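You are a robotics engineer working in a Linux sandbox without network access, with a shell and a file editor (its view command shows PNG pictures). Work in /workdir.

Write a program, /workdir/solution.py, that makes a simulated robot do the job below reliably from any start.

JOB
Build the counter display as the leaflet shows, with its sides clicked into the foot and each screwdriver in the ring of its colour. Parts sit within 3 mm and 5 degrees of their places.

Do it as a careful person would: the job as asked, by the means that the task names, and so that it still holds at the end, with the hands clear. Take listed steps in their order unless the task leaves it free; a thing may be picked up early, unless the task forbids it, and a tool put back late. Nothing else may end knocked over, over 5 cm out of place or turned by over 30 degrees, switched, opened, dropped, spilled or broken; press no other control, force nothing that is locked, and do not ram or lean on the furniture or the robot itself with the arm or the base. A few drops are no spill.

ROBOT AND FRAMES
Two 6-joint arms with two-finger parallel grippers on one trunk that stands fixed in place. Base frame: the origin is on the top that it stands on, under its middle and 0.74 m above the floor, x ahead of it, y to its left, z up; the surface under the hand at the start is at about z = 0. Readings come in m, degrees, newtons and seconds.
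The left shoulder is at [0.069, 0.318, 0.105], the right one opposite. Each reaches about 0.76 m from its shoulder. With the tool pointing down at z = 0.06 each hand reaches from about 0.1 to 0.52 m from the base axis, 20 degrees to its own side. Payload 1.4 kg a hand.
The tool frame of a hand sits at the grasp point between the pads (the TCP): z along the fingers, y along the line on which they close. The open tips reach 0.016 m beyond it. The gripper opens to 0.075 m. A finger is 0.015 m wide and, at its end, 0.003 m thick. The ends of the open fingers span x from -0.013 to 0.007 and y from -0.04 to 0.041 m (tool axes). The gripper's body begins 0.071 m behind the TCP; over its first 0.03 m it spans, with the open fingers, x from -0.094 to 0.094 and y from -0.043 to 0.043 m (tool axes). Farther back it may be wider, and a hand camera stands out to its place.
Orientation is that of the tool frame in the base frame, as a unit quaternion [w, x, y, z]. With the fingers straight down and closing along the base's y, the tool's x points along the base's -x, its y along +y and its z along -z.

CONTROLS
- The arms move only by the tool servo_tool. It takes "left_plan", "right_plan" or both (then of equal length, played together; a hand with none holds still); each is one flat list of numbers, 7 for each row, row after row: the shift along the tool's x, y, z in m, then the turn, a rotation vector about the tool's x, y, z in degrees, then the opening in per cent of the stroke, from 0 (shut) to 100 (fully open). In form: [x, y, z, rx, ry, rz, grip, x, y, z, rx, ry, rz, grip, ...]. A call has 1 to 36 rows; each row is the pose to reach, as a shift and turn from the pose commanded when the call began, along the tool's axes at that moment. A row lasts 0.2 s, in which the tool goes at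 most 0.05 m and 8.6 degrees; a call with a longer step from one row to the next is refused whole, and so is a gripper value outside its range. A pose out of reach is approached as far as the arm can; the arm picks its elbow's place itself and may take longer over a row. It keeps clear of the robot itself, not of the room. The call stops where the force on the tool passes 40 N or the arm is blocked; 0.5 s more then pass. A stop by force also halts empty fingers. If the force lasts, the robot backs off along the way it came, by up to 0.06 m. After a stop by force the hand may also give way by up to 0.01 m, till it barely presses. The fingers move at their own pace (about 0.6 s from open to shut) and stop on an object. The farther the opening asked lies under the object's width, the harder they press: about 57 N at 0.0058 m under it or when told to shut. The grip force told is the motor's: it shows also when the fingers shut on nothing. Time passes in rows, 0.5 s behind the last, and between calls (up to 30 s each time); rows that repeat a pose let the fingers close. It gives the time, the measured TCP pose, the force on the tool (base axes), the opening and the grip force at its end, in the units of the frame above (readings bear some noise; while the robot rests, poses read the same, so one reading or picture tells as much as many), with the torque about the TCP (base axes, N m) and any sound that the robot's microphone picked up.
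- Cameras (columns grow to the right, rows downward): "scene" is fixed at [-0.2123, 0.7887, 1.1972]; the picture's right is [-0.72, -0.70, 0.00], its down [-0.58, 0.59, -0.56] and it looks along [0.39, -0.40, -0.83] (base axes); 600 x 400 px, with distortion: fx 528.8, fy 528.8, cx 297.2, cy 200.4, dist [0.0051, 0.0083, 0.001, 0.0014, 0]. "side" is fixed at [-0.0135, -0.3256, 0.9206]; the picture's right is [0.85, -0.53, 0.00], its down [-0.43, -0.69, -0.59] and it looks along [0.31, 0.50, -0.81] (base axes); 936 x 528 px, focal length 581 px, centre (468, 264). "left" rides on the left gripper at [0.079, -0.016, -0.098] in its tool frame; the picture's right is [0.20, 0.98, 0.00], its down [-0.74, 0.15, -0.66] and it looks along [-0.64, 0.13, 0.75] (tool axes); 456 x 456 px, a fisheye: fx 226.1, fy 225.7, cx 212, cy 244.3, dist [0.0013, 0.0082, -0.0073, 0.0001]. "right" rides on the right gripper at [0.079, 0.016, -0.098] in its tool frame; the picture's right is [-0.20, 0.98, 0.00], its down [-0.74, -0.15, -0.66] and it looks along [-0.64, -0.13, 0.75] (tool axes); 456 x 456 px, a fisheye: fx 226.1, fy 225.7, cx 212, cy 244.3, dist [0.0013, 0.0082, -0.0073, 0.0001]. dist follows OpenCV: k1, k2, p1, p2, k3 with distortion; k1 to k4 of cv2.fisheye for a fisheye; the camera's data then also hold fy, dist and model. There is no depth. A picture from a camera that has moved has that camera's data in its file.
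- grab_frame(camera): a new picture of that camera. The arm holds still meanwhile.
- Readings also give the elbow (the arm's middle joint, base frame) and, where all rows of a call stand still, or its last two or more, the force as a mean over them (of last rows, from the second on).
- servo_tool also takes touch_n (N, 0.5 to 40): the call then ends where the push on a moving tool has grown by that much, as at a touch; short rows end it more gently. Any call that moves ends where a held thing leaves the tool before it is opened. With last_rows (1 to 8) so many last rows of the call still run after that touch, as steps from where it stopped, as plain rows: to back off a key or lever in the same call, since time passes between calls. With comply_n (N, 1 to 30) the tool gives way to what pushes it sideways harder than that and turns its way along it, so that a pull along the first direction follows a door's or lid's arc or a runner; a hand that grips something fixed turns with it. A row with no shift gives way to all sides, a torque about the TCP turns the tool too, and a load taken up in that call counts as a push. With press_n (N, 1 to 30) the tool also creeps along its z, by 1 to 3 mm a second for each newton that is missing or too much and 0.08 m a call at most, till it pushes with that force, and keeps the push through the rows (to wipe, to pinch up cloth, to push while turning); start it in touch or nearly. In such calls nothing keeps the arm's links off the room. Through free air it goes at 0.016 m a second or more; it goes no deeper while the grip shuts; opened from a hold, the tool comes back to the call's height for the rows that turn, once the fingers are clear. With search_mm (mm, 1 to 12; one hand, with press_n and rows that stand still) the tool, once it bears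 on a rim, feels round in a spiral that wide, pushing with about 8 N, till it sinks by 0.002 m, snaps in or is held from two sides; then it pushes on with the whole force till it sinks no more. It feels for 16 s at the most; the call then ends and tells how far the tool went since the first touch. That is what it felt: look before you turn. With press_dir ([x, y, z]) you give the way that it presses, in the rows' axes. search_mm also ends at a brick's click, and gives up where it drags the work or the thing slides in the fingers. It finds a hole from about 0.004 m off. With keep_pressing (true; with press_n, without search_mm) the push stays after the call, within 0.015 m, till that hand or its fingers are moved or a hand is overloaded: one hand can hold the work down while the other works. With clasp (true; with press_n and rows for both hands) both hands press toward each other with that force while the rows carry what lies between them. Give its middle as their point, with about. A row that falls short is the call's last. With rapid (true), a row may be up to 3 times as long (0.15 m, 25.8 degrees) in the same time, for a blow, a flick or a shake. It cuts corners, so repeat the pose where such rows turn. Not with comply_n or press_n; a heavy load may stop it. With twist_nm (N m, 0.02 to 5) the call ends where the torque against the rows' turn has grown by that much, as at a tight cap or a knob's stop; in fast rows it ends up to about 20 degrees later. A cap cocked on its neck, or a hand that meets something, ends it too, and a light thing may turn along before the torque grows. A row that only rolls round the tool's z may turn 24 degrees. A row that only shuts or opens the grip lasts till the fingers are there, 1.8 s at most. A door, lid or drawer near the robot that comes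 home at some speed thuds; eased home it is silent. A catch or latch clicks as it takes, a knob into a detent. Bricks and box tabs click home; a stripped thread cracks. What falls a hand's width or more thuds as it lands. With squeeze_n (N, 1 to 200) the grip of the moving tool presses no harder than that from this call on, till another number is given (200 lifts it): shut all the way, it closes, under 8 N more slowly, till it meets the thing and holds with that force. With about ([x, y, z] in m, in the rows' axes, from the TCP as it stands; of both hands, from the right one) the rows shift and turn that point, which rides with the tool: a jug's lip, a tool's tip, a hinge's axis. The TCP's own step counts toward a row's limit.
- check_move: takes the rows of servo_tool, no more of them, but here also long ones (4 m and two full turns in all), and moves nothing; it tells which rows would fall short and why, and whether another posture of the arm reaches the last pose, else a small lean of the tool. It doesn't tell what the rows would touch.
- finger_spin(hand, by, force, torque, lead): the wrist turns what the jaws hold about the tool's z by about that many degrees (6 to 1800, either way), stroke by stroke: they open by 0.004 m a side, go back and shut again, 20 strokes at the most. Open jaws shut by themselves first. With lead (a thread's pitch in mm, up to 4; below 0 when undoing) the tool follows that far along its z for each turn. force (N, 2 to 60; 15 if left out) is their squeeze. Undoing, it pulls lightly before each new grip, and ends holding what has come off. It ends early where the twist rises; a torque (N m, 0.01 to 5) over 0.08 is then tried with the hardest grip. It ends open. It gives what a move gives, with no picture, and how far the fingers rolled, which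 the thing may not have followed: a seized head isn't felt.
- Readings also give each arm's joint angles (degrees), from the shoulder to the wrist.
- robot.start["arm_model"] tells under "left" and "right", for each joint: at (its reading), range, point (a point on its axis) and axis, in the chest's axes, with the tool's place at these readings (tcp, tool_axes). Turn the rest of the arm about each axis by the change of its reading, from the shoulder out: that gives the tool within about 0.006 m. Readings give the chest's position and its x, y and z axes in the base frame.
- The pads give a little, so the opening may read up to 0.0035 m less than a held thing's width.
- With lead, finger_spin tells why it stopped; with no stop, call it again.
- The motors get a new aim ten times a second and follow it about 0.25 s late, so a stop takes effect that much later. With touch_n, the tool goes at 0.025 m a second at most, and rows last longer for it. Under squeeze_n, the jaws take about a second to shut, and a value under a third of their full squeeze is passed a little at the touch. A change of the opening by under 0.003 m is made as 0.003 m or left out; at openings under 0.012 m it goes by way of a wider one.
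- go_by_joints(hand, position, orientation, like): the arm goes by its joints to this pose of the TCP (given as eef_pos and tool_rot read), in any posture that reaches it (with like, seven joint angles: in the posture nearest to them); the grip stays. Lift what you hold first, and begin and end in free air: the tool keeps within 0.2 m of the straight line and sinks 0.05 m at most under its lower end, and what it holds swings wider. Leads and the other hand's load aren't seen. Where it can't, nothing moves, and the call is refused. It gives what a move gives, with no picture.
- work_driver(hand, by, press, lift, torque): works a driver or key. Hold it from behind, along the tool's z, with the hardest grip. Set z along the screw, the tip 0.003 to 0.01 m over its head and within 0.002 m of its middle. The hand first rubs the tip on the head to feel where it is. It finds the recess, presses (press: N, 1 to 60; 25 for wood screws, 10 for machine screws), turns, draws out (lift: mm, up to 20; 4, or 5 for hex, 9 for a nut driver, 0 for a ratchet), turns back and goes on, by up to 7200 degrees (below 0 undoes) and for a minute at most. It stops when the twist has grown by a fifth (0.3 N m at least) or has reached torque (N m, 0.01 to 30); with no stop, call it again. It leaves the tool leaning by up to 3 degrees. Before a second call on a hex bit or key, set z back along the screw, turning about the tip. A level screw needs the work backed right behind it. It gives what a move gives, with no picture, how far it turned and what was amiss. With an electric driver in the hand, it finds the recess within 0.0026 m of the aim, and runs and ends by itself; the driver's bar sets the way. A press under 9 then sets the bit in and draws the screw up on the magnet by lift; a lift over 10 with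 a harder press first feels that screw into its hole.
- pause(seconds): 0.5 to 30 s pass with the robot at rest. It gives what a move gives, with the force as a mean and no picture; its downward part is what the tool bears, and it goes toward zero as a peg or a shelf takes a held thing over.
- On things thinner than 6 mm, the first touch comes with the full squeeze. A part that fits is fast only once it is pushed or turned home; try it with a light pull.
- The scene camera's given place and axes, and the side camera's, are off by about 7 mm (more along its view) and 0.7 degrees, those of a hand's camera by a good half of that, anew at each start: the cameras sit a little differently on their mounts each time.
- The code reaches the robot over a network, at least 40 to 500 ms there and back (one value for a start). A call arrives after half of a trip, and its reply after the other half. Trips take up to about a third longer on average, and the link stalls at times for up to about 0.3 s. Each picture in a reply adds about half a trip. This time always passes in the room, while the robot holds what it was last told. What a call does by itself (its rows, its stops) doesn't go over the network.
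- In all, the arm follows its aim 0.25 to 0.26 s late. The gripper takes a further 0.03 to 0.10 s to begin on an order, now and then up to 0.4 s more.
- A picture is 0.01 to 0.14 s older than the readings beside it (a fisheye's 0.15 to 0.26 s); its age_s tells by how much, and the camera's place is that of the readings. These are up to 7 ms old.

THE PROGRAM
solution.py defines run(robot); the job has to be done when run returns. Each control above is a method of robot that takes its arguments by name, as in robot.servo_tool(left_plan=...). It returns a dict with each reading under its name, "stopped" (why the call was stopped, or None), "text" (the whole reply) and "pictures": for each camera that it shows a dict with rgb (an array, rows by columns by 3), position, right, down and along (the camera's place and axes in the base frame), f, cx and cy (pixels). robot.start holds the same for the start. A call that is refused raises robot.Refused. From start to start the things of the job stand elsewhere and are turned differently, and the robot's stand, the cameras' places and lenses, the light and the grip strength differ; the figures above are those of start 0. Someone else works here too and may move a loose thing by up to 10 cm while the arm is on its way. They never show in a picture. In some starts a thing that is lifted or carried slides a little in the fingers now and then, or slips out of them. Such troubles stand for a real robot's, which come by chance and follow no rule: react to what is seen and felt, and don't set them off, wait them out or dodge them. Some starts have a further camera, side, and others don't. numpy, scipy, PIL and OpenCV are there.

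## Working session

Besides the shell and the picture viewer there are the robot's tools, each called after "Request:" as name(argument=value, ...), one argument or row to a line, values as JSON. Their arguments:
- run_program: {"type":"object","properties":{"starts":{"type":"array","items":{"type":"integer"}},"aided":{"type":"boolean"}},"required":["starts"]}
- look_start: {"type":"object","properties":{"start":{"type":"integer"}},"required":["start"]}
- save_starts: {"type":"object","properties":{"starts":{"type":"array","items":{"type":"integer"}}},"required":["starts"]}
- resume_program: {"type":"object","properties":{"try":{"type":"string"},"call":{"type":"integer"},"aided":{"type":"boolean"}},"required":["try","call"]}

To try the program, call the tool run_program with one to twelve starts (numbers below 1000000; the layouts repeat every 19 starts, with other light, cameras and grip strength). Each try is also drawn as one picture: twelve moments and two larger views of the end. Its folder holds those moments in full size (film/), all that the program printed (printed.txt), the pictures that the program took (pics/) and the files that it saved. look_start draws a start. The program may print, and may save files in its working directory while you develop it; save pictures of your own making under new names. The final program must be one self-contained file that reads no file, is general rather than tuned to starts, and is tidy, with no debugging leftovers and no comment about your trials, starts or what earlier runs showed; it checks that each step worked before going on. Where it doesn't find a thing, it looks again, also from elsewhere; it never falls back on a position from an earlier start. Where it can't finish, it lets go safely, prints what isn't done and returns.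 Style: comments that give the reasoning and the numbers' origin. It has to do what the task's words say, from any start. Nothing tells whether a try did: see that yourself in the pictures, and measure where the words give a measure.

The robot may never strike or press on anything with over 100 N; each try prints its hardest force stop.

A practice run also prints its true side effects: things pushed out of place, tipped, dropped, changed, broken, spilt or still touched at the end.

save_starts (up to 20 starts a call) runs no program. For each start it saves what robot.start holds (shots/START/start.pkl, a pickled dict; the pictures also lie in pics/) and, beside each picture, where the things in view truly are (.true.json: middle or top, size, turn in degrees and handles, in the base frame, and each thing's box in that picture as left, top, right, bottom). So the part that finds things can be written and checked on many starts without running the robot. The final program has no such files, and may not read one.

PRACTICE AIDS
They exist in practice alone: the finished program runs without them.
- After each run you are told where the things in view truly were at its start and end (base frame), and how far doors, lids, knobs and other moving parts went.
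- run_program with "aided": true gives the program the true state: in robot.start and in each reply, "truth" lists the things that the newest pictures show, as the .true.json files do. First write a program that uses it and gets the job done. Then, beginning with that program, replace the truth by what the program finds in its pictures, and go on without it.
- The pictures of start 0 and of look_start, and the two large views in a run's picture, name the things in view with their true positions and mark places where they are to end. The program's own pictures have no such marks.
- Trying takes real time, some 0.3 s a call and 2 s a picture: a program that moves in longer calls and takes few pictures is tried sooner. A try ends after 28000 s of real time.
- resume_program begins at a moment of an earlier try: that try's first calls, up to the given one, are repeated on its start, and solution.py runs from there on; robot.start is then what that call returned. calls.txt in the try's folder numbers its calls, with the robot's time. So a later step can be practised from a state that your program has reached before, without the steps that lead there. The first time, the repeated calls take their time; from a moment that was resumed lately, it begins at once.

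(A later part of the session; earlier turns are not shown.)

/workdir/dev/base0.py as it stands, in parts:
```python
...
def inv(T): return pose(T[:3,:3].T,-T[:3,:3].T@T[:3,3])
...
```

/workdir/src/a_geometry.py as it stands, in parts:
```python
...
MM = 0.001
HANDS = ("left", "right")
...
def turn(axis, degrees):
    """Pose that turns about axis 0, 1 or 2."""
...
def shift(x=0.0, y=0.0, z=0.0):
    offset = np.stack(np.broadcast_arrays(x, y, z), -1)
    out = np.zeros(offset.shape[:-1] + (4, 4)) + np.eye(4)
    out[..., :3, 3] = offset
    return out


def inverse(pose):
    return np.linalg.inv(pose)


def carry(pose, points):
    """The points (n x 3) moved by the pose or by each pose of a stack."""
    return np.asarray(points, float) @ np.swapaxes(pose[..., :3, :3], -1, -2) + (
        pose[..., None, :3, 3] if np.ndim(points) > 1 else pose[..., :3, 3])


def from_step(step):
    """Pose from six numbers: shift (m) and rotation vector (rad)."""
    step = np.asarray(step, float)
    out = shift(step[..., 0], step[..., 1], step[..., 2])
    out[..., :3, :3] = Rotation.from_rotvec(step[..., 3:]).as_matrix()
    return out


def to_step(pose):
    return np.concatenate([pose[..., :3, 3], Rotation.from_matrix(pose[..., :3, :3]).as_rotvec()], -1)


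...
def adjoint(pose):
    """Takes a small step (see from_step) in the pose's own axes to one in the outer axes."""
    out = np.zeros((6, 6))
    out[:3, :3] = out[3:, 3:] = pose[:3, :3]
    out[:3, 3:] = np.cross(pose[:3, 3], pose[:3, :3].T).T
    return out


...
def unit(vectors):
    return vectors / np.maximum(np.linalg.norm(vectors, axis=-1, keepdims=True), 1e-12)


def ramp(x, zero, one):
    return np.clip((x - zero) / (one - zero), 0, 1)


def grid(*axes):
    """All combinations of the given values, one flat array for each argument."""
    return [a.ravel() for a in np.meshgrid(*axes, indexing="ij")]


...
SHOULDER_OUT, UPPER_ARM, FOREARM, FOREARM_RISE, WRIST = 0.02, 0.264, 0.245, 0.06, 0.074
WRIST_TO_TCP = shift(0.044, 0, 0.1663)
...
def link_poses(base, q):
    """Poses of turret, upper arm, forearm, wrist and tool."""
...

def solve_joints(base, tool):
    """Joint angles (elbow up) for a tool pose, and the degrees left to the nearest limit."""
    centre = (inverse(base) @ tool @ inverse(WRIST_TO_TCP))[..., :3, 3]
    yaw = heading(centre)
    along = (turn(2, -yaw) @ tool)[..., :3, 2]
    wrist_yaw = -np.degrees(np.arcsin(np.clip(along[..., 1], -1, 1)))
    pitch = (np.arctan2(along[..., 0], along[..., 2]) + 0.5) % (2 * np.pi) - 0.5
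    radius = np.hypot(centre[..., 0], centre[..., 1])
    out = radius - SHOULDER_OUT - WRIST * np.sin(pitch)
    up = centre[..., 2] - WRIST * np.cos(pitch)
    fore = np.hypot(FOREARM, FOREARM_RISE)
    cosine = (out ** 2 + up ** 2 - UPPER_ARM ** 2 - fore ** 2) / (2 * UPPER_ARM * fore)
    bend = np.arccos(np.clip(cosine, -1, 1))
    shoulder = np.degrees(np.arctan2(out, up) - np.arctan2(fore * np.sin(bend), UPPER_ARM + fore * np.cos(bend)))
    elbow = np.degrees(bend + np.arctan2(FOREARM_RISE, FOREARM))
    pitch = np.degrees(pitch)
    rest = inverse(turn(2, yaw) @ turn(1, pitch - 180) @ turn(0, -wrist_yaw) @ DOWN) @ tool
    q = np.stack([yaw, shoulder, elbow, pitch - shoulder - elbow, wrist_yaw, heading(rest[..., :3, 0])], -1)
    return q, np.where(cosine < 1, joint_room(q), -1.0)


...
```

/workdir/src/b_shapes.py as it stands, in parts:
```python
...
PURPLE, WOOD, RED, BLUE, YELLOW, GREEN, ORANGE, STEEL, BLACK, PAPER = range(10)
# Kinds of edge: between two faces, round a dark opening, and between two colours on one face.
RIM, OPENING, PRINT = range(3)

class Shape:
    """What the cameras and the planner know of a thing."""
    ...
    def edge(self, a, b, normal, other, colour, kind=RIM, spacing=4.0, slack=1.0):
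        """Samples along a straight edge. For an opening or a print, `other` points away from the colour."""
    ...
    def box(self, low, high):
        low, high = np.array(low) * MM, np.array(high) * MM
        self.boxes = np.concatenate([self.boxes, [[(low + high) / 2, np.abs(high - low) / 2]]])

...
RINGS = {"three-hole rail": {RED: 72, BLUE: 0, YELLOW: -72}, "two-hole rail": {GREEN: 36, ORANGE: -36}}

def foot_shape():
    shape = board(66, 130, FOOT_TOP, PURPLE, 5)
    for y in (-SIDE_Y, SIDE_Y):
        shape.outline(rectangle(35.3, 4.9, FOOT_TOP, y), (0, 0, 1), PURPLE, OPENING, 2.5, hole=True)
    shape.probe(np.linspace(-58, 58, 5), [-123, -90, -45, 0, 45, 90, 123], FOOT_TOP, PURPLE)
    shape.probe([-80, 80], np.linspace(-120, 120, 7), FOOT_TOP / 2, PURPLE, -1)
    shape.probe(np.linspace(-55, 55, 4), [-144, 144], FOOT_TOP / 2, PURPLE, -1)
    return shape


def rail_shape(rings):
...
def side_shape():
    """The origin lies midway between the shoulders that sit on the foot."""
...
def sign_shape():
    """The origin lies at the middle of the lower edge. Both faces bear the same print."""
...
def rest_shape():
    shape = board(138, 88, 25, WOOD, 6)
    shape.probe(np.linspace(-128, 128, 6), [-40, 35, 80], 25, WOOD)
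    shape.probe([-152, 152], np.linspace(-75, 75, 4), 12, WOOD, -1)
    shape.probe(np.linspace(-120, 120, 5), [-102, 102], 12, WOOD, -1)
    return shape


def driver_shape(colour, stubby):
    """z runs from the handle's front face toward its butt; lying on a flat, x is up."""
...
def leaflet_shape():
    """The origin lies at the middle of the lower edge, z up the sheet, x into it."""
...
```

```bash
cd /workdir; python3 - <<'E'
s=open('src/a_geometry.py').read()
s=s.replace('''def solve_joints(base, tool):''','''def joint_axes(base, q):
    """The steps of the tool in base axes (see from_step) for one radian of each joint: 6 x 6."""
    turret, upper, fore, wrist, tool = link_poses(base, q)
    centre = wrist @ shift(z=-WRIST)
    frames = [(turret, 2, 1), (upper, 1, 1), (fore, 1, 1), (wrist, 1, 1), (centre, 0, -1),
              (tool @ inverse(WRIST_TO_TCP), 2, 1)]
    return np.stack([sign * adjoint(frame)[:, 3 + axis] for frame, axis, sign in frames], 1)


def solve_joints(base, tool):''')
open('src/a_geometry.py','w').write(s)
s=open('src/b_shapes.py').read()
s+='''

def finger_shape(width):
    """The outlines of both fingers in the tool's axes, measured in the hand cameras' pictures."""
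    corners = np.array([(-53.6, 2.5, -40.4), (-17.8, 0.06, -0.85), (-4.2, 0, 14.4), (7, 0, 14.3),
                        (6.8, 2.76, 13.9), (7.2, 7.3, -13.1), (7.3, 22.4, -49.5)])
    outward = [(0, -1, 0), (0, -1, 0), (0, -1, 1), (0, 0, 1), (0, 1, 0), (0, 1, 0)]
    shape = Shape()
    for mirror in ([1, 1, 1], [1, -1, 1]):
        line = (corners + [0, width / MM / 2, 0]) * mirror
        for a, b, away in zip(line, line[1:], outward):
            shape.edge(a, b, (0, 0, 0), np.multiply(away, mirror), BLACK, OUTLINE, 3)
    return shape


def arm_boxes(width):
    """What hides things from a camera: boxes round each link of link_poses."""
    turret, upper, fore, wrist, tool = [Shape() for _ in range(5)]
    turret.box((-45, -45, -105), (55, 45, 35))
    upper.box((-38, -45, -30), (38, 45, 300))
    fore.box((-35, -40, -35), (275, 40, 95))
    wrist.box((-35, -35, -105), (105, 35, 35))
    tool.box((-95, -57, -92), (8, 57, -60))
    tool.box((-95, -32, -210), (-10, 32, -92))
    for side in (-1, 1):
        for back, thick, low, high in [(-18, 6, 0, 16), (-32, 9, -15, 0), (-46, 16, -30, -15),
                                       (-60, 22, -45, -30), (-88, 28, -62, -45)]:
            tool.box((back, side * width / MM / 2, low), (8.5, side * (width / MM / 2 + thick), high))
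    return [link.boxes for link in (turret, upper, fore, wrist, tool)]
'''
s=s.replace('''# Kinds of edge: between two faces, round a dark opening, and between two colours on one face.
RIM, OPENING, PRINT = range(3)''','''# Kinds of edge: between two faces, round a dark opening, between two colours on one face, and one
# that is always seen against the background.
RIM, OPENING, PRINT, OUTLINE = range(4)''')
open('src/b_shapes.py','w').write(s)
E
cat > src/c_vision.py <<'E'
# ---------------------------------------------------------------------------------------------
# Pictures
# ---------------------------------------------------------------------------------------------

# ln(red / green) and ln(blue / green) of each material once the table is made grey, the share of
# that which is left where the surface shines, and the scatter.
COLOURS = {PURPLE: (0.95, 0.62, 0.4, 0.16), WOOD: (0.27, -0.45, 0.65, 0.1), RED: (1.4, -0.3, 0.55, 0.2),
           BLUE: (-0.55, 0.72, 0.5, 0.17), YELLOW: (0.22, -1.8, 0.55, 0.17), GREEN: (-0.9, -0.68, 0.55, 0.18),
           ORANGE: (0.75, -0.85, 0.7, 0.13), PAPER: (0.05, -0.08, 0.0, 0.1)}


def chroma(rgb):
    logs = np.log(rgb + 3)   # the 3 counts keep the grain of dark pixels from looking like colour
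    return logs[..., ::2] - logs[..., 1:2]


def sample(image, pixels):
    """Interpolated values at pixels (rows x columns x 2)."""
    return cv2.remap(image, pixels.astype(np.float32), None, cv2.INTER_LINEAR, borderMode=cv2.BORDER_REPLICATE)


def hidden(eye, points, boxes):
    """Which points lie behind one of the boxes (a stack of poses, and half sizes)."""
    poses, half = boxes
    local = inverse(poses)
    start = carry(local, eye)[:, None].astype(np.float32)
    way = carry(local, points).astype(np.float32) - start
    way[way == 0] = 1e-9
    middle, reach = -start / way, np.abs(half[:, None].astype(np.float32) / way)
    enter, leave = (middle - reach).max(-1), (middle + reach).min(-1)
    return ((enter < leave) & (enter < 1) & (enter > 0)).any(0)


class Picture:
    def __init__(self, camera, data):
        self.camera, self.data = camera, data
        self.fisheye = data.get("model") == "fisheye"
        self.rgb = data["rgb"].astype(np.float32)
        self.tones = np.sqrt(self.rgb)   # evens out the grain between light and dark
        self.maps = {}

    def pixels(self, local):
        """Where points in the camera's axes are drawn."""
        data, k = self.data, self.data.get("dist", np.zeros(5))
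        x, y, z = np.moveaxis(local, -1, 0)
        if self.fisheye:
            radius = np.hypot(x, y) + 1e-12
            angle = np.minimum(np.arctan2(radius, z), 1.4)
            scale = angle * np.polyval([*k[3::-1], 1], angle * angle) / radius
            x, y = x * scale, y * scale
        else:
            x, y = np.clip([x, y] / np.maximum(z, 1e-3), -2, 2)
            square = x * x + y * y
            scale = np.polyval([k[4], k[1], k[0], 1], square)
            x, y = (x * scale + 2 * k[2] * x * y + k[3] * (square + 2 * x * x),
                    y * scale + 2 * k[3] * x * y + k[2] * (square + 2 * y * y))
        return np.stack([data["f"] * x + data["cx"], data.get("fy", data["f"]) * y + data["cy"]], -1)

    def within(self, pixels, margin=3):
        size = np.array(self.rgb.shape[1::-1])
        inside = ((pixels > margin) & (pixels < size - 1 - margin)).all(-1)
        if self.fisheye:   # the corners beyond the lens's circle are black
            inside &= np.linalg.norm(pixels - size / 2, axis=-1) < 0.52 * size[0] - margin
        return inside

    def balance(self, eye):
        """Takes the colour cast off: the table, gathered over this camera's pictures, is grey."""
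        table = np.stack(grid(np.arange(0.05, 0.5, 0.02), np.arange(-0.4, 0.5, 0.02), 0.0), -1)
        pixels = self.pixels(carry(inverse(eye), table))
        smooth = cv2.GaussianBlur(self.rgb, (0, 0), 0.6)
        seen = sample(smooth, pixels[None])[0][self.within(pixels)]
        greys = chroma(seen)[(np.abs(chroma(seen)).max(-1) < 0.25) & (seen.min(-1) > 55)]
        self.camera.greys = np.vstack([self.camera.greys, greys])[:3000]
        self.chroma = chroma(smooth) - np.median(self.camera.greys, 0).astype(np.float32)
        self.light = smooth.max(-1)

    def likeness(self, colour):
        """How well each pixel fits the material: 0 to 1."""
        if colour not in self.maps:
            grey = ramp(np.abs(self.chroma).max(-1), 0.45, 0.25)
            if colour == BLACK:
                value = grey * ramp(self.light, 90, 60)
            elif colour == STEEL:
                value = grey
            else:
                a, b, faded, scatter = COLOURS[colour]
                share = np.clip(self.chroma @ np.float32([a, b]) / (a * a + b * b), faded, 1.3)
                miss = np.hypot(self.chroma[..., 0] - share * a, self.chroma[..., 1] - share * b)
                value = ramp(miss, 1.6 * scatter, 0.7 * scatter)
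                if colour == PAPER:
                    value = value * ramp(self.light / np.median(self.light[self.light > 55]), 1.05, 1.3)
            self.maps[colour] = value.astype(np.float32)
        return self.maps[colour]

    def probe(self, shape, poses, eye, boxes):
        """For each pose of a stack: how much of the shape's colours the picture shows (-1 to 1),
        and the share of its probes that are in view."""
        pixels = self.pixels(carry(inverse(eye) @ poses, shape.probes[:, :3]))
        seen = self.within(pixels) & (sample(self.blocked(eye, boxes), pixels) < 0.5)
        total, colours, signs = np.zeros(len(poses)), shape.probes[:, 3], shape.probes[:, 4]
        wanted = np.unique(colours[signs > 0])
        for colour in wanted:
            values = sample(self.likeness(int(colour)), pixels)
            inner, outer = (colours == colour) & (signs > 0), (colours == colour) & (signs < 0)
            total += ((2 * values - 1) * seen)[:, inner].mean(1)
            if outer.any():
                total -= (values * seen)[:, outer].mean(1)
        return total / len(wanted), seen[:, signs > 0].mean(1)

    def blocked(self, eye, boxes):
        """A mask of what the arms cover."""
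        if "arms" not in self.maps:
            mask = np.zeros(self.rgb.shape[:2], np.float32)
            spread = np.stack(grid(*[np.linspace(-1, 1, 4)] * 3), -1)
            for pose, half in zip(*boxes):
                local = carry(inverse(eye) @ pose, spread * half)
                if (local[:, 2] > 0.02).sum() > 8:
                    cv2.fillConvexPoly(mask, cv2.convexHull(self.pixels(local[local[:, 2] > 0.02]).astype(np.int32)), 1)
            self.maps["arms"] = mask
        return self.maps["arms"]

    def trace(self, pixels, normals, reach, colours, kinds):
        """Looks along each normal, `reach` pixels either way, for the edge that is expected there.
        Gives how far out it lies and how clear it is (0 to 1)."""
        steps = np.arange(-np.ceil(reach.max()) - 3, np.ceil(reach.max()) + 3.1, 0.5)
        lines = pixels[:, None] + steps[:, None] * normals[:, None]
        along = (normals[:, ::-1] * [1, -1])[:, None]
        tones = sum(sample(self.tones, lines + k * along) for k in (-0.8, 0, 0.8)) / 3
        change = cv2.GaussianBlur(tones[:, 2:] - tones[:, :-2], (5, 1), 1.0)[:, 4:-4]
        contrast = np.linalg.norm(change, axis=-1)
        like = np.zeros(lines.shape[:2], np.float32)
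        for colour in np.unique(colours):
            like[colours == colour] = sample(self.likeness(int(colour)), lines[colours == colour])
        inner = np.maximum(like[:, 2:-8], like[:, :-10] * 0.8)
        outer = np.minimum(like[:, 8:-2], like[:, 10:])
        kind, darker = kinds[:, None], change.sum(-1) < 0
        fits = np.select([kind == RIM, kind == OPENING, colours[:, None] == STEEL],
                         [0.7 * np.maximum(inner, outer) * (0.4 + 0.6 * np.minimum(inner, outer)), inner * darker, 0.7],
                         inner * (1 - 0.55 * outer))
        peak = np.zeros_like(fits, bool)
        peak[:, 1:-1] = (contrast[:, 1:-1] >= contrast[:, :-2]) & (contrast[:, 1:-1] > contrast[:, 2:])
        steps = steps[5:-5]
        clear = peak * fits * ramp(contrast, 0.12, 0.4) * (0.6 + 0.4 * ramp(contrast, 0.4, 2.0))
        clear = clear * (np.abs(steps) <= reach[:, None])
        best = np.clip((clear * np.exp(-0.7 * (steps / reach[:, None]) ** 2)).argmax(1), 1, len(steps) - 2)
        rows = np.arange(len(best))
        before, at, after = (contrast[rows, best + k] for k in (-1, 0, 1))
        fine = np.clip(0.5 * (before - after) / np.minimum(before - 2 * at + after, -1e-6), -0.5, 0.5)
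        return steps[best] + 0.5 * fine, clear[rows, best]


# ---------------------------------------------------------------------------------------------
# What is known of the room. One Kalman filter holds the things, the cameras and the arms' own
# errors, so that each picture of any thing also tells where the hand truly is.
# ---------------------------------------------------------------------------------------------

def spread(mm, degrees):
    """Standard deviations of a step; each argument is one number or three."""
    return np.r_[np.broadcast_to(mm, 3) * MM, np.radians(np.broadcast_to(degrees, 3))]


class Node:
    """A camera or a thing: its pose in its parent's axes (or the base's), known only roughly."""

    def __init__(self, world, name, parent=None, pose=None, shape=None, sigma=np.zeros(6)):
        self.world, self.name, self.parent, self.pose, self.shape = world, name, parent, pose, shape
        self.span = world.allot(self, sigma)
        self.greys = np.zeros((1, 2))

    def place(self):
        own = self.pose @ from_step(self.world.trial[self.span][:6])
        return self.parent.place() @ own if self.parent else own

    def slope(self):
        """The node's step in base axes for each of the filter's unknowns."""
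        out = self.parent.slope() if self.parent else np.zeros((6, len(self.world.trial)))
        out[:, self.span] += adjoint(self.place())
        return out

    def commit(self):
        if self.pose is not None:
            self.pose = self.pose @ from_step(self.world.trial[self.span][:6])

    def loosen(self, sigma, about=np.eye(4)):
        """Allows for an unseen move about a frame given in the node's axes."""
        span, root = slice(self.span.start, self.span.start + 6), adjoint(about) * sigma
        self.world.cover[span, span] += root @ root.T

    def reset(self, parent, pose, sigma):
        self.parent, self.pose = parent, pose
        self.world.cover[self.span] = self.world.cover[:, self.span] = 0
        self.loosen(sigma)

    def attach(self, parent):
        """Gives the node another parent; its place and what is known of it stay."""
        place, change = self.place(), np.eye(len(self.world.trial))
        change[self.span] = adjoint(inverse(place)) @ (self.slope() - (parent.slope() if parent else 0))
        self.world.cover = change @ self.world.cover @ change.T
        self.parent, self.pose = parent, inverse(parent.place()) @ place if parent else place

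    def rides(self, other):
        return self is other or (self.parent is not None and self.parent.rides(other))


class Arm(Node):
    """The tool's true pose: read joint angles plus their errors, then a small leftover step."""

    def __init__(self, world, hand, start):
        self.errors = np.zeros(6)
        super().__init__(world, hand, None, np.eye(4), None, np.r_[spread(3, 1), np.radians([1, 1.5, 1.5, 2.5, 2.5, 2.5])])
        self.base = shift(0.06, 0.3 if hand == "left" else -0.3, 0.1051)
        self.note(start)
        mount = inverse(self.read) @ camera_pose(start["pictures"][hand])
        self.camera = Node(world, hand, self, mount, sigma=spread(2.5, 0.3))

    def note(self, reply):
        w, x, y, z = reply[self.name + "_tool_rot"]
        self.read = shift(*reply[self.name + "_eef_pos"])
        self.read[:3, :3] = Rotation.from_quat([x, y, z, w]).as_matrix()
        self.read_joints = solve_joints(self.base, self.read)[0]
        self.width = reply[self.name + "_width"]

    def joints(self):
        return self.read_joints + np.degrees(self.errors + self.world.trial[self.span][6:])

    def place(self):
        return link_poses(self.base, self.joints())[-1] @ super().place()

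    def slope(self):
        out = np.zeros((6, len(self.world.trial)))
        out[:, self.span] = np.c_[adjoint(self.place()), joint_axes(self.base, self.joints())]
        return out

    def commit(self):
        super().commit()
        self.errors = self.errors + self.world.trial[self.span][6:]

    def boxes(self):
        links = [*link_poses(self.base, self.joints())[:-1], self.place()]
        return gather([(pose, boxes, 0) for pose, boxes in zip(links, arm_boxes(self.width))])


def camera_pose(data):
    out = shift(*data["position"])
    out[:3, :3] = Rotation.from_matrix(np.c_[data["right"], data["down"], data["along"]]).as_matrix()
    return out


def gather(items):
    """Poses and half sizes of all boxes, from (pose, boxes, shrink) triples."""
    return (np.concatenate([pose @ shift(*boxes[:, 0].T) for pose, boxes, _ in items]),
            np.concatenate([np.maximum(boxes[:, 1] - shrink, 1e-5) for _, boxes, shrink in items]))


def join(*boxes):
    return tuple(np.concatenate(part) for part in zip(*boxes))


class Sight:
    """The edges of one thing that a picture should show, and how the picture bears them out."""

    def __init__(self, picture, thing, shape, eye, boxes):
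        self.picture, self.thing = picture, thing
        relative = inverse(eye) @ thing.place()
        edges = shape.edges
        toward = unit(inverse(relative)[:3, 3] - edges[:, :3])
        first, second = (edges[:, 6:9] * toward).sum(1), (edges[:, 9:12] * toward).sum(1)
        kinds, rim = edges[:, 13].copy(), edges[:, 13] == RIM
        outline = rim & (first * second < 0)
        crease = rim & (np.minimum(first, second) > 0.15) & ((edges[:, 6:9] * edges[:, 9:12]).sum(1) < 0.3)
        kinds[outline] = OUTLINE
        keep = (kinds == OUTLINE) | crease | (~rim & (first > 0.2))
        # Round a hole the colour lies outside, so `away` always leads off the colour.
        away = edges[:, 9:12] + edges[:, 6:9] * rim[:, None] * np.where(outline, 1, -1)[:, None]
        local = carry(relative, edges[:, :3])
        pixels = picture.pixels(local)
        tangent = (picture.pixels(local + 1e-4 * edges[:, 3:6] @ relative[:3, :3].T) - pixels) / 1e-4
        length = np.linalg.norm(tangent, axis=1)
        keep &= picture.within(pixels, 5) & (local[:, 2] > 0.01) & (length > 1e-3)
        if boxes is not None and keep.any():
            keep[keep] = ~hidden(eye[:3, 3], carry(eye, local[keep]), boxes)
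        normals = unit(tangent[:, ::-1] * [1, -1])
        side = picture.pixels(local + 1e-4 * away @ relative[:3, :3].T) - pixels
        self.normals = (normals * np.sign((normals * side).sum(1))[:, None])[keep]
        self.points, self.colours, self.kinds = edges[keep, :3], edges[keep, 12], kinds[keep]
        # Samples closer than about 4 pixels share their grain, so together they count as one.
        self.worth = np.minimum(length[keep] * 3.5 * MM / 4, 1)
        self.support = 0.0

    def project(self, eye):
        """Pixels, and their shift along the normals for a step of the thing in base axes."""
        points = carry(self.thing.place(), self.points)
        local = carry(inverse(eye), points)
        pixels = self.picture.pixels(local)
        moved = self.picture.pixels(local + 1e-5 * eye[:3, None, :3])
        gradient = ((moved - pixels) * self.normals).sum(-1).T / 1e-5
        return pixels, np.c_[gradient, np.cross(points, gradient)]

    def measure(self, eye, cover, limit):
        pixels, rows = self.project(eye)
        self.reach = np.clip(2.5 * np.sqrt(((rows @ cover) * rows).sum(1) + 0.6), 2, limit)
        offsets, self.clear = self.picture.trace(pixels, self.normals, self.reach, self.colours, self.kinds)
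        self.found = pixels + offsets[:, None] * self.normals
        self.support = (self.worth * (np.abs(offsets) < 1.2) * (self.clear > 0.2)).sum() / self.worth.sum()

    def equations(self, eye):
        """Six equations of unit noise for the thing's step against the camera."""
        pixels, rows = self.project(eye)
        miss = ((self.found - pixels) * self.normals).sum(1)
        noise = self.reach / 4
        weights = self.worth * self.clear / (noise ** 2 + miss ** 2)
        weights = weights / (1 + (weights * noise ** 2).sum() / 150)   # errors of the shape don't average out
        reduced = np.linalg.qr(np.vstack([np.c_[rows, miss] * np.sqrt(weights)[:, None], np.zeros((7, 7))]), "r")
        return reduced[:6, :6], reduced[:6, 6]


class World:
    def __init__(self, start):
        self.nodes, self.trial, self.cover = [], np.zeros(0), np.zeros((0, 0))
        self.arms = {hand: Arm(self, hand, start) for hand in HANDS}
        # The fixed cameras are off by about 7 mm, more along their view, and 0.7 degrees.
        self.cameras = {name: self.arms[name].camera if name in HANDS else
                        Node(self, name, None, camera_pose(data), sigma=spread((6, 6, 10), 0.6))
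                        for name, data in start["pictures"].items()}
        shapes = {"foot": foot_shape(), "rest": rest_shape(), "leaflet": leaflet_shape(), "sign": sign_shape(),
                  "first side": side_shape(), "second side": side_shape()}
        shapes.update({name: rail_shape(rings) for name, rings in RINGS.items()})
        shapes.update({name: driver_shape(colour, colour in RINGS["two-hole rail"]) for name, colour in DRIVERS.items()})
        self.things = {name: Node(self, name, shape=shape) for name, shape in shapes.items()}

    def allot(self, node, sigma):
        span = slice(len(self.trial), len(self.trial) + len(sigma))
        self.nodes.append(node)
        self.trial = np.zeros(span.stop)
        self.cover = np.pad(self.cover, (0, len(sigma)))
        self.cover[span, span] = np.diag(sigma ** 2)
        return span

    def known(self):
        return [thing for thing in self.things.values() if thing.pose is not None]

    def arm_boxes(self):
        return join(*(arm.boxes() for arm in self.arms.values()))

    def picture(self, name, data):
        picture = Picture(self.cameras[name], data)
        picture.balance(picture.camera.place())
        return picture

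    def commit(self, cover):
        for node in self.nodes:
            node.commit()
        self.trial, self.cover = np.zeros(len(self.trial)), (cover + cover.T) / 2

    def sights(self, picture, things):
        eye = picture.camera.place()
        boxes = join(self.arm_boxes(), *(gather([(t.place(), t.shape.boxes, t.shape.shrink)]) for t in self.known()))
        sights = [Sight(picture, thing, thing.shape, eye, boxes) for thing in things]
        return [sight for sight in sights if sight.worth.sum() > 6]

    def fit(self, picture, choose, limits):
        """Moves the trial state till the edges agree, with ever shorter searches. `choose` gives the
        sights for the present state. Gives them and the new covariance; commit makes both last."""
        camera, cover, sights = picture.camera, self.cover, []
        for k, limit in enumerate(limits):
            sights = choose() if k % 2 == 0 else sights
            if not sights:
                break
            slopes = [sight.thing.slope() - camera.slope() for sight in sights]
            eye = camera.place()
            for sight, slope in zip(sights, slopes):
                sight.measure(eye, slope @ (0.5 ** (2 * k) * self.cover + cover) @ slope.T / (1 + (k == 0)), limit)
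            for _ in range(2):
                eye = camera.place()
                rows, misses = zip(*(sight.equations(eye) for sight in sights))
                rows = np.vstack([row @ slope for row, slope in zip(rows, slopes)])
                gain = np.linalg.solve(rows @ self.cover @ rows.T + np.eye(len(rows)), rows @ self.cover).T
                self.trial = gain @ (np.concatenate(misses) + rows @ self.trial)
            cover = self.cover - gain @ rows @ self.cover
        return sights, cover

    def fit_fingers(self, picture):
        """The open fingers show how the camera sits on the hand."""
        arm = picture.camera.parent
        shape = finger_shape(arm.width)
        _, cover = self.fit(picture, lambda: [Sight(picture, arm, shape, picture.camera.place(), None)],
                            (14, 9, 6, 4, 3, 2, 2))
        self.commit(cover)

    def aim(self, picture, things, rng):
        """Where edges could be mixed up, first tries many poses of the camera against the things' colours."""
        camera, boxes = picture.camera, self.arm_boxes()
        places = [thing.place() for thing in things]
        slope = adjoint(inverse(camera.place())) @ (camera.slope() - np.mean([t.slope() for t in things], 0))
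        prior = slope @ self.cover @ slope.T + np.diag(spread(0.1, 0.01) ** 2)
        eye, mean, cover = camera.place(), np.zeros(6), 2 * prior
        for count in (1500, 500, 300, 300):
            steps = rng.multivariate_normal(mean, cover, count, method="cholesky")
            change = eye @ inverse(eye @ from_step(steps))
            score = -0.01 * (steps @ np.linalg.inv(prior) * steps).sum(1)
            for thing, place in zip(things, places):
                value, seen = picture.probe(thing.shape, change @ place, eye, boxes)
                score += value + seen
            best = steps[np.argsort(-score)[:15]]
            mean, cover = best.mean(0), np.cov(best.T) + 0.1 * cover
        self.trial = self.cover @ slope.T @ np.linalg.solve(prior, mean)
E
python3 - <<'E'
s=open('/workdir/src/b_shapes.py').read()
s=s.replace('''

def foot_shape''','''DRIVERS = {"yellow driver": YELLOW, "blue driver": BLUE, "red driver": RED,   # in the leaflet's order
           "orange driver": ORANGE, "green driver": GREEN}


def foot_shape''',1)
open('/workdir/src/b_shapes.py','w').write(s)
E
cat > dev/lib.py <<'E'
import glob,pickle,json,sys,os
src=''.join(open(f).read()+'\n\n' for f in sorted(glob.glob('/workdir/src/*.py')))
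open('/tmp/sol_all.py','w').write(src)
exec(compile(src,'/tmp/sol_all.py','exec'))
np.set_printoptions(precision=2,suppress=True,linewidth=170)
def start(s): return pickle.load(open(f'/workdir/shots/{s}/start.pkl','rb'))
def truth(s):
    out=[]
    for k in (s,(s+19)%38):
        for f in sorted(glob.glob(f'/workdir/shots/{k}/pics/*.true.json')):
            if k!=s and False: continue
            for t in json.load(open(f))['things']:
                if not any(o['name']==t['name'] and np.abs(np.subtract(o['centre'],t['centre'])).max()<.02 for o in out): out.append(t)
        break
    return out
def true_poses(tr):
    P={};sides=[]
    for t in tr:
        n=t['name'];c=np.array(t['centre']);y=t['yaw']
        if n=='display foot': P['foot']=shift(c[0],c[1],0)@turn(2,y+90)
        elif n.endswith('rail'): P[n]=shift(c[0],c[1],c[2]-.007)@turn(2,y+90)
        elif n=='slotted panel rest': P['rest']=shift(c[0],c[1],0)@turn(2,y)
        elif n=='display sign': P['sign']=shift(c[0],c[1],c[2]-.055)@turn(2,y+90)
        elif n=='stepped display side': sides.append(shift(c[0],c[1],c[2]-.076)@turn(2,y+90))
        elif n.endswith('screwdriver') and n.split()[0]+' driver' in DRIVERS and t['size'][2] in (.096,.2):
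            st='stubby' in n
            # tip heading = yaw-90
            P[n.split()[0]+' driver']=shift(c[0],c[1],.0125)@turn(2,y-90)@turn(1,-90)@shift(z=-.008 if st else 0)
    sides.sort(key=lambda p:-p[1,3])
    for n,p in zip(('first side','second side'),sides): P[n]=p
    return P
def draw(picture,sights,scale=2,gamma=.8):
    im=(255*(picture.data['rgb']/255.)**gamma).astype('uint8')[...,::-1]
    im=cv2.resize(im,None,fx=scale,fy=scale,interpolation=cv2.INTER_CUBIC)
    eye=picture.camera.place()
    for s in sights:
        px,_=s.project(eye)
        ok=np.ones(len(px),bool)
        if hasattr(s,'found'): ok=(np.abs(((s.found-px)*s.normals).sum(1))<1.2)&(s.clear>.2)
        for p,o in zip(px,ok):
            q=((p+.5)*scale-.5).round().astype(int)
            if 0<=q[0]<im.shape[1] and 0<=q[1]<im.shape[0]: im[q[1],q[0]]=(0,255,0) if o else (0,0,255); 
            if scale>=2 and 0<=q[0]<im.shape[1]-1 and 0<=q[1]<im.shape[0]-1: im[q[1]:q[1]+2,q[0]:q[0]+2]=im[q[1],q[0]]
    return im
def tile(ims,cols,out):
    h=max(i.shape[0] for i in ims);w=max(i.shape[1] for i in ims)
    o=[np.pad(i,((0,h-i.shape[0]),(0,w-i.shape[1]),(0,0))) for i in ims]
    while len(o)%cols:o.append(o[0]*0)
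    cv2.imwrite(out,np.vstack([np.hstack(o[i:i+cols]) for i in range(0,len(o),cols)]))
E
cat > dev/t1.py <<'E'
from lib import *
st=start(0);P=true_poses(truth(0))
print([(t['name'],t['centre'],t['yaw'],t['size']) for t in truth(0) if 'side' in t['name'] or 'leaf' in t['name'] or 'rest' in t['name']])
w=World(st)
for n,p in P.items(): w.things[n].reset(None,p,spread(.5,.4))
ims=[]
rng=np.random.default_rng(0)
for c in ('side','scene'):
    t0=time.time()
    pic=w.picture(c,st['pictures'][c]);w.aim(pic,w.known(),rng);t1=time.time()
    s,cov=w.fit(pic,lambda:w.sights(pic,w.known()),(8,5,3,2,2));w.commit(cov);print(t1-t0,time.time()-t1,[(x.thing.name,round(x.support,2),int(x.worth.sum())) for x in s])
    im=draw(pic,s);ims.append(im[200:1000,600:1500] if c=='side' else im[100:800,250:950])
tile(ims,2,'v/a.png')
E
python3 dev/t1.py
```

```text
[('stepped display side', [0.304, -0.064, 0.101], -79.0, [0.009, 0.124, 0.189]), ('stepped display side', [0.318, -0.133, 0.101], -79.0, [0.009, 0.124, 0.189]), ('slotted panel rest', [0.357, -0.125, 0.013], -79.0, [0.176, 0.276, 0.025])]
0.5542232990264893 0.36199378967285156 [('foot', np.float64(0.93), 162), ('rest', np.float64(0.05), 63), ('sign', np.float64(0.97), 48), ('first side', np.float64(0.97), 93), ('second side', np.float64(0.95), 63), ('three-hole rail', np.float64(0.93), 159), ('two-hole rail', np.float64(0.94), 146), ('yellow driver', np.float64(0.94), 45), ('blue driver', np.float64(0.89), 44), ('red driver', np.float64(0.97), 46), ('orange driver', np.float64(0.87), 14), ('green driver', np.float64(0.9), 23)]
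0.35145115852355957 0.3150482177734375 [('foot', np.float64(0.96), 55), ('rest', np.float64(0.09), 32), ('sign', np.float64(0.76), 55), ('first side', np.float64(0.98), 66), ('second side', np.float64(0.86), 63), ('three-hole rail', np.float64(0.88), 103), ('two-hole rail', np.float64(0.9), 56), ('yellow driver', np.float64(1.0), 11), ('blue driver', np.float64(1.0), 13), ('orange driver', np.float64(0.89), 22)]
```

```bash
cd /workdir; sed -i "s/P\['rest'\]=shift(c\[0\],c\[1\],0)@turn(2,y)/P['rest']=shift(c[0],c[1],0)@turn(2,y+90)/" dev/lib.py; sed -i 's/round(x.support,2)/round(float(x.support),2)/' dev/t1.py; python3 dev/t1.py
```

```text
[('stepped display side', [0.304, -0.064, 0.101], -79.0, [0.009, 0.124, 0.189]), ('stepped display side', [0.318, -0.133, 0.101], -79.0, [0.009, 0.124, 0.189]), ('slotted panel rest', [0.357, -0.125, 0.013], -79.0, [0.176, 0.276, 0.025])]
0.55328369140625 0.3711681365966797 [('foot', 0.93, 162), ('rest', 0.97, 65), ('sign', 1.0, 43), ('first side', 0.97, 93), ('second side', 0.95, 63), ('three-hole rail', 0.93, 159), ('two-hole rail', 0.94, 146), ('yellow driver', 0.94, 45), ('blue driver', 0.89, 44), ('red driver', 0.97, 46), ('orange driver', 0.87, 14), ('green driver', 0.9, 23)]
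0.37461161613464355 0.3361172676086426 [('foot', 0.96, 55), ('rest', 0.92, 52), ('sign', 0.89, 47), ('first side', 0.98, 66), ('second side', 0.86, 63), ('three-hole rail', 0.88, 103), ('two-hole rail', 0.9, 56), ('yellow driver', 1.0, 11), ('blue driver', 1.0, 13), ('orange driver', 0.89, 22)]
```

View /workdir/v/a.png

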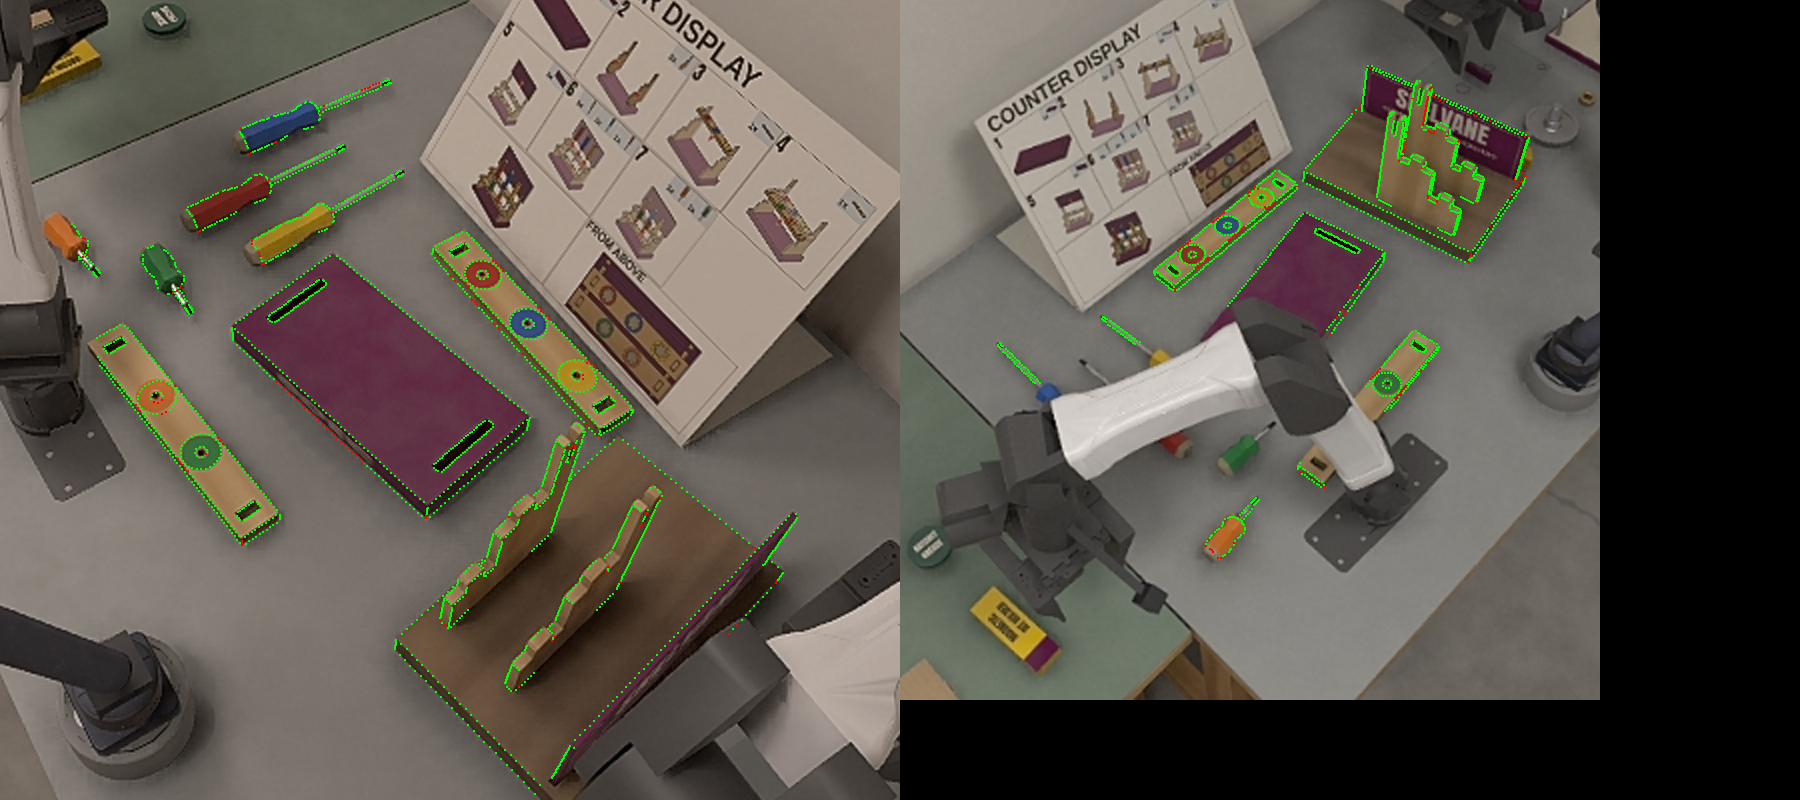

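```bash
cd /workdir; cat > dev/t2.py <<'E'
from lib import *
s0=int(sys.argv[1]);st=start(s0);P=true_poses(truth(s0))
log=pickle.load(open({0:'runs/004_start0/log.pkl',12:'runs/003_start12/log.pkl'}[s0],'rb'))
if s0==0: log=log[0]
w=World(st)
for n,p in P.items(): w.things[n].reset(None,p,spread((.5,.5,.1),(.1,.1,.4)) if 'side' not in n and 'sign' not in n and 'driver' not in n else spread(.6,.7))
rng=np.random.default_rng(0)
for h in HANDS:
    pic=w.picture(h,st['pictures'][h]);w.fit_fingers(pic)
for c in ('side','scene'):
    if c not in st['pictures']: continue
    pic=w.picture(c,st['pictures'][c]);w.aim(pic,w.known(),rng)
    s,cov=w.fit(pic,lambda:w.sights(pic,w.known()),(8,5,3,2,2));w.commit(cov)
ims=[];D=[]
for i,(r,g) in enumerate(log):
    h=list(g['pictures'])[0]
    for a in w.arms.values(): a.note(r)
    a=w.arms[h];a.reset(None,np.eye(4),spread(2,.7));w.cover[a.span.start+6:a.span.stop,a.span.start+6:a.span.stop]=np.eye(6)*np.radians(2.5 if sum(d[0]==h for d in D)==0 else 1.)**2
    pic=w.picture(h,g['pictures'][h]);w.fit_fingers(pic)
    w.aim(pic,w.known(),rng)
    s,cov=w.fit(pic,lambda:w.sights(pic,w.known()),(10,7,5,3,2,2));w.commit(cov)
    q=solve_joints(a.base,a.place())[0];sup=sum(x.support*x.worth.sum() for x in s)/sum(x.worth.sum() for x in s)
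    print(i,h,'%.2f'%sup,int(sum(x.worth.sum() for x in s)),a.read_joints.round(0),q-a.read_joints)
    D.append((h,a.read_joints,a.place(),sup));ims.append(draw(pic,s,1.5))
pickle.dump(D,open(f'v/armerr{s0}.pkl','wb'))
tile(ims[:24:2],4,'v/a.png')
for h in HANDS: print(to_step(inverse(inverse(World(st).arms[h].read)@camera_pose(st['pictures'][h]))@w.cameras[h].pose)*[1e3,1e3,1e3,57,57,57])
E
python3 dev/t2.py 12; python3 dev/t2.py 0
```

```text
0 left 0.10 284 [-5. -3. 93. 44. -3. -4.] [-4.14  1.54  0.06 -0.56 -1.06  7.82]
0 left 0.92 533 [-13.   4.  87.  64.  34.  53.] [-0.6  -1.23  0.8  -1.03 -0.51  0.86]
1 left 0.88 696 [ -4. -11. 119.  65.  30.  85.] [-0.58 -1.58  0.74 -0.82 -0.25  0.95]
2 left 0.91 579 [-15.   3. 103.  65. -19. -74.] [-0.45 -0.96  0.57 -0.53 -0.25  1.03]
3 left 0.93 583 [13. -3. 83. 82. 16. 31.] [ 0.07 -1.9   1.25 -0.94  0.    1.52]
4 left 0.92 667 [ -9.   7.  89.  84.  -3. -87.] [-0.36 -1.11  0.66 -0.79 -0.3   1.22]
5 left 0.87 689 [-21.   5. 101.  68.  -5. -29.] [-0.63 -1.23  0.94 -1.01 -0.46  0.84]
6 left 0.88 625 [ 11. -17. 110.  62.  12.  54.] [-0.04 -2.04  0.97 -0.56  0.05  1.36]
7 left 0.92 483 [-11.  10.  75.  73.  -4.   7.] [-0.45 -1.1   0.75 -0.85 -0.32  1.18]
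8 left 0.96 534 [-14.   7. 100.  52.  13.  33.] [-0.53 -1.17  0.85 -0.92 -0.66  0.98]
9 left 0.86 670 [-17. -11. 117.  70.  -5. -38.] [-0.55 -1.44  0.76 -0.72 -0.18  1.  ]
10 left 0.92 514 [-23.   3. 105.  55. -28. -76.] [-0.67 -0.68  0.35 -0.21 -0.53  0.79]
11 left 0.95 634 [ 4. 15. 84. 71. 29. 52.] [-0.25 -1.16  0.68 -0.78 -0.29  1.35]
12 left 0.91 660 [ -5.  -2. 112.  73.   4. -61.] [-0.17 -1.44  0.83 -0.98 -0.17  1.33]
13 left 0.91 625 [-18.   2.  85.  72.  -3.   8.] [-0.67 -1.26  0.78 -0.8  -0.44  1.  ]
14 left 0.93 435 [ 19. -31. 112.  63.  14.  25.] [ 0.44 -1.76  0.28  0.03  0.23  1.77]
15 left 0.93 556 [15. -4. 93. 67. 29. 31.] [ 0.4  -1.5   0.83 -0.66  0.02  1.6 ]
16 left 0.93 745 [-11.   1.  91.  84.  15.  43.] [-0.63 -1.27  0.61 -0.93 -0.34  0.75]
17 left 0.92 678 [-22.   8.  88.  78.  18.  66.] [-0.69 -1.2   0.88 -1.2  -0.42  0.75]
18 left 0.95 566 [-0. 10. 81. 83. 33. 67.] [-0.32 -1.49  1.06 -1.19 -0.24  1.01]
19 left 0.89 450 [ 22. -38. 125.  52.  17.  -6.] [ 0.25 -1.61 -0.01  0.37  0.03  1.71]
20 left 0.91 579 [-13.   8.  95.  69.  -9. -60.] [-0.62 -1.04  0.68 -0.71 -0.5   0.98]
21 left 0.90 604 [  7.  -6. 121.  50.  44.  47.] [-0.12 -1.67  1.01 -0.78 -0.15  1.47]
22 left 0.94 589 [-15.   0.  85.  81.  21.  57.] [-0.61 -1.24  0.54 -0.83 -0.48  0.82]
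23 left 0.92 523 [ -4.   3.  83.  77.  -2. -20.] [-0.72 -1.36  0.79 -0.74 -0.43  1.1 ]
24 left 0.93 556 [ 7.  7. 86. 81.  1. -8.] [-0.25 -1.41  0.89 -0.91 -0.26  1.34]
25 left 0.95 625 [ 8. -0. 90. 71. 14. 38.] [-0.02 -1.58  0.96 -0.76 -0.03  1.64]
26 right 0.96 460 [ 53.  19.  59.  59. -21. -69.] [-0.07 -0.23  0.59 -0.35 -2.08 -3.96]
27 right 0.94 579 [ 40.  20.  57.  80. -38.  36.] [-0.02 -0.54  0.73 -0.71 -1.7  -3.81]
28 right 0.93 593 [ 40.   4.  64.  76. -26. -29.] [ 0.25 -0.64  0.46 -0.47 -1.49 -3.41]
29 right 0.93 608 [  44.   13.   57.   73.  -18. -100.] [-0.   -0.18  0.12  0.02 -1.83 -3.84]
30 right 0.92 632 [  42.   20.   55.   72.  -21. -102.] [ 0.07 -0.27  0.38 -0.19 -1.84 -3.82]
31 right 0.93 550 [61. 11. 69. 54. 14. 53.] [ 0.19  0.05  0.19  0.02 -1.55 -3.92]
32 right 0.92 622 [ 48. -13.  86.  57.   5.  56.] [ 0.54 -0.23 -0.19  0.38 -1.35 -3.83]
33 right 0.91 612 [ 47.  17.  57.  72.   9. -77.] [ 0.16 -0.45  0.82 -0.48 -2.17 -3.77]
34 right 0.93 460 [ 51.  18.  55.  61.  -0. -21.] [-0.19 -0.62  1.32 -0.83 -1.93 -3.97]
35 right 0.93 566 [ 40.  13.  49.  84. -26. -38.] [-0.03 -0.1  -0.24 -0.   -1.83 -3.61]
36 right 0.93 493 [49. 12. 58. 66.  5. 23.] [ 0.01 -0.28  0.44 -0.24 -1.71 -3.92]
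37 right 0.94 642 [ 65. -12.  99.  46.  17. -65.] [ 0.39 -0.17  0.33 -0.04 -1.65 -3.83]
38 right 0.94 441 [ 64.  33.  23.  81.   4. -36.] [ 0.24 -0.68  1.66 -0.86 -1.86 -3.84]
39 right 0.94 387 [ 54.  24.  40.  80. -30. -50.] [ 0.02 -0.11  0.29 -0.28 -1.82 -3.68]
[-4.92 -0.08 -1.79 -0.13  0.29  0.25]
[-0.04  2.67  4.66 -0.25  0.36  0.14]Traceback (most recent call last):
  File "/workdir/dev/t2.py", line 22, in <module>
    q=solve_joints(a.base,a.place())[0];sup=sum(x.support*x.worth.sum() for x in s)/sum(x.worth.sum() for x in s)
                                            ~~~~~~~~~~~~~~~~~~~~~~~~~~~~~~~~~~~~~~~^~~~~~~~~~~~~~~~~~~~~~~~~~~~~~
ZeroDivisionError: division by zero
```

```bash
cd /workdir; cat > dev/t3.py <<'E'
from lib import *
s0=12;st=start(s0);P=true_poses(truth(s0))
log=pickle.load(open('runs/003_start12/log.pkl','rb'))
w=World(st)
for n,p in P.items(): w.things[n].reset(None,p,spread(.6,.5))
rng=np.random.default_rng(0)
for h in HANDS:
    pic=w.picture(h,st['pictures'][h]);w.fit_fingers(pic)
r,g=log[0];h='left';print(r['text'][:300])
for a in w.arms.values(): a.note(r)
pic=w.picture(h,g['pictures'][h]);ims=[draw(pic,w.sights(pic,w.known()),1.5)]
print(to_step(inverse(pic.camera.place())@camera_pose(g['pictures'][h]))*[1e3,1e3,1e3,57,57,57])
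w.aim(pic,w.known(),rng);ims.append(draw(pic,w.sights(pic,w.known()),1.5))
print(np.degrees(w.trial[:12]))
ims.append(cv2.resize((np.dstack([pic.likeness(PURPLE),pic.likeness(WOOD),pic.maps['arms']])*255).astype('uint8'),None,fx=1.5,fy=1.5))
tile(ims,3,'v/a.png')
E
python3 dev/t3.py
```

```text
time: 2.4
left_eef_pos: [0.4498, 0.2702, 0.2284]
left_tool_rot: [0.388, 0.001, 0.922, -0.004]
left_force: [1.4, -0.4, 2.3]
left_moment: [-0.02, 0.03, 0.01]
left_width: 0.075
left_grasp_force: 0.0
left_joint angles: [5.4, -3.3, 0.0, 93.6, 44.1, 93.3, 3.8]
left_elbow: [0.065, 0.3001, 0.3689]
right_eef
[ -0.45 -11.01  -2.74   0.29   0.45   0.3 ]
[-0.01  0.02 -0.   -0.01  0.41  0.26  0.06  0.77  0.67  2.23 -0.53  1.79]
```

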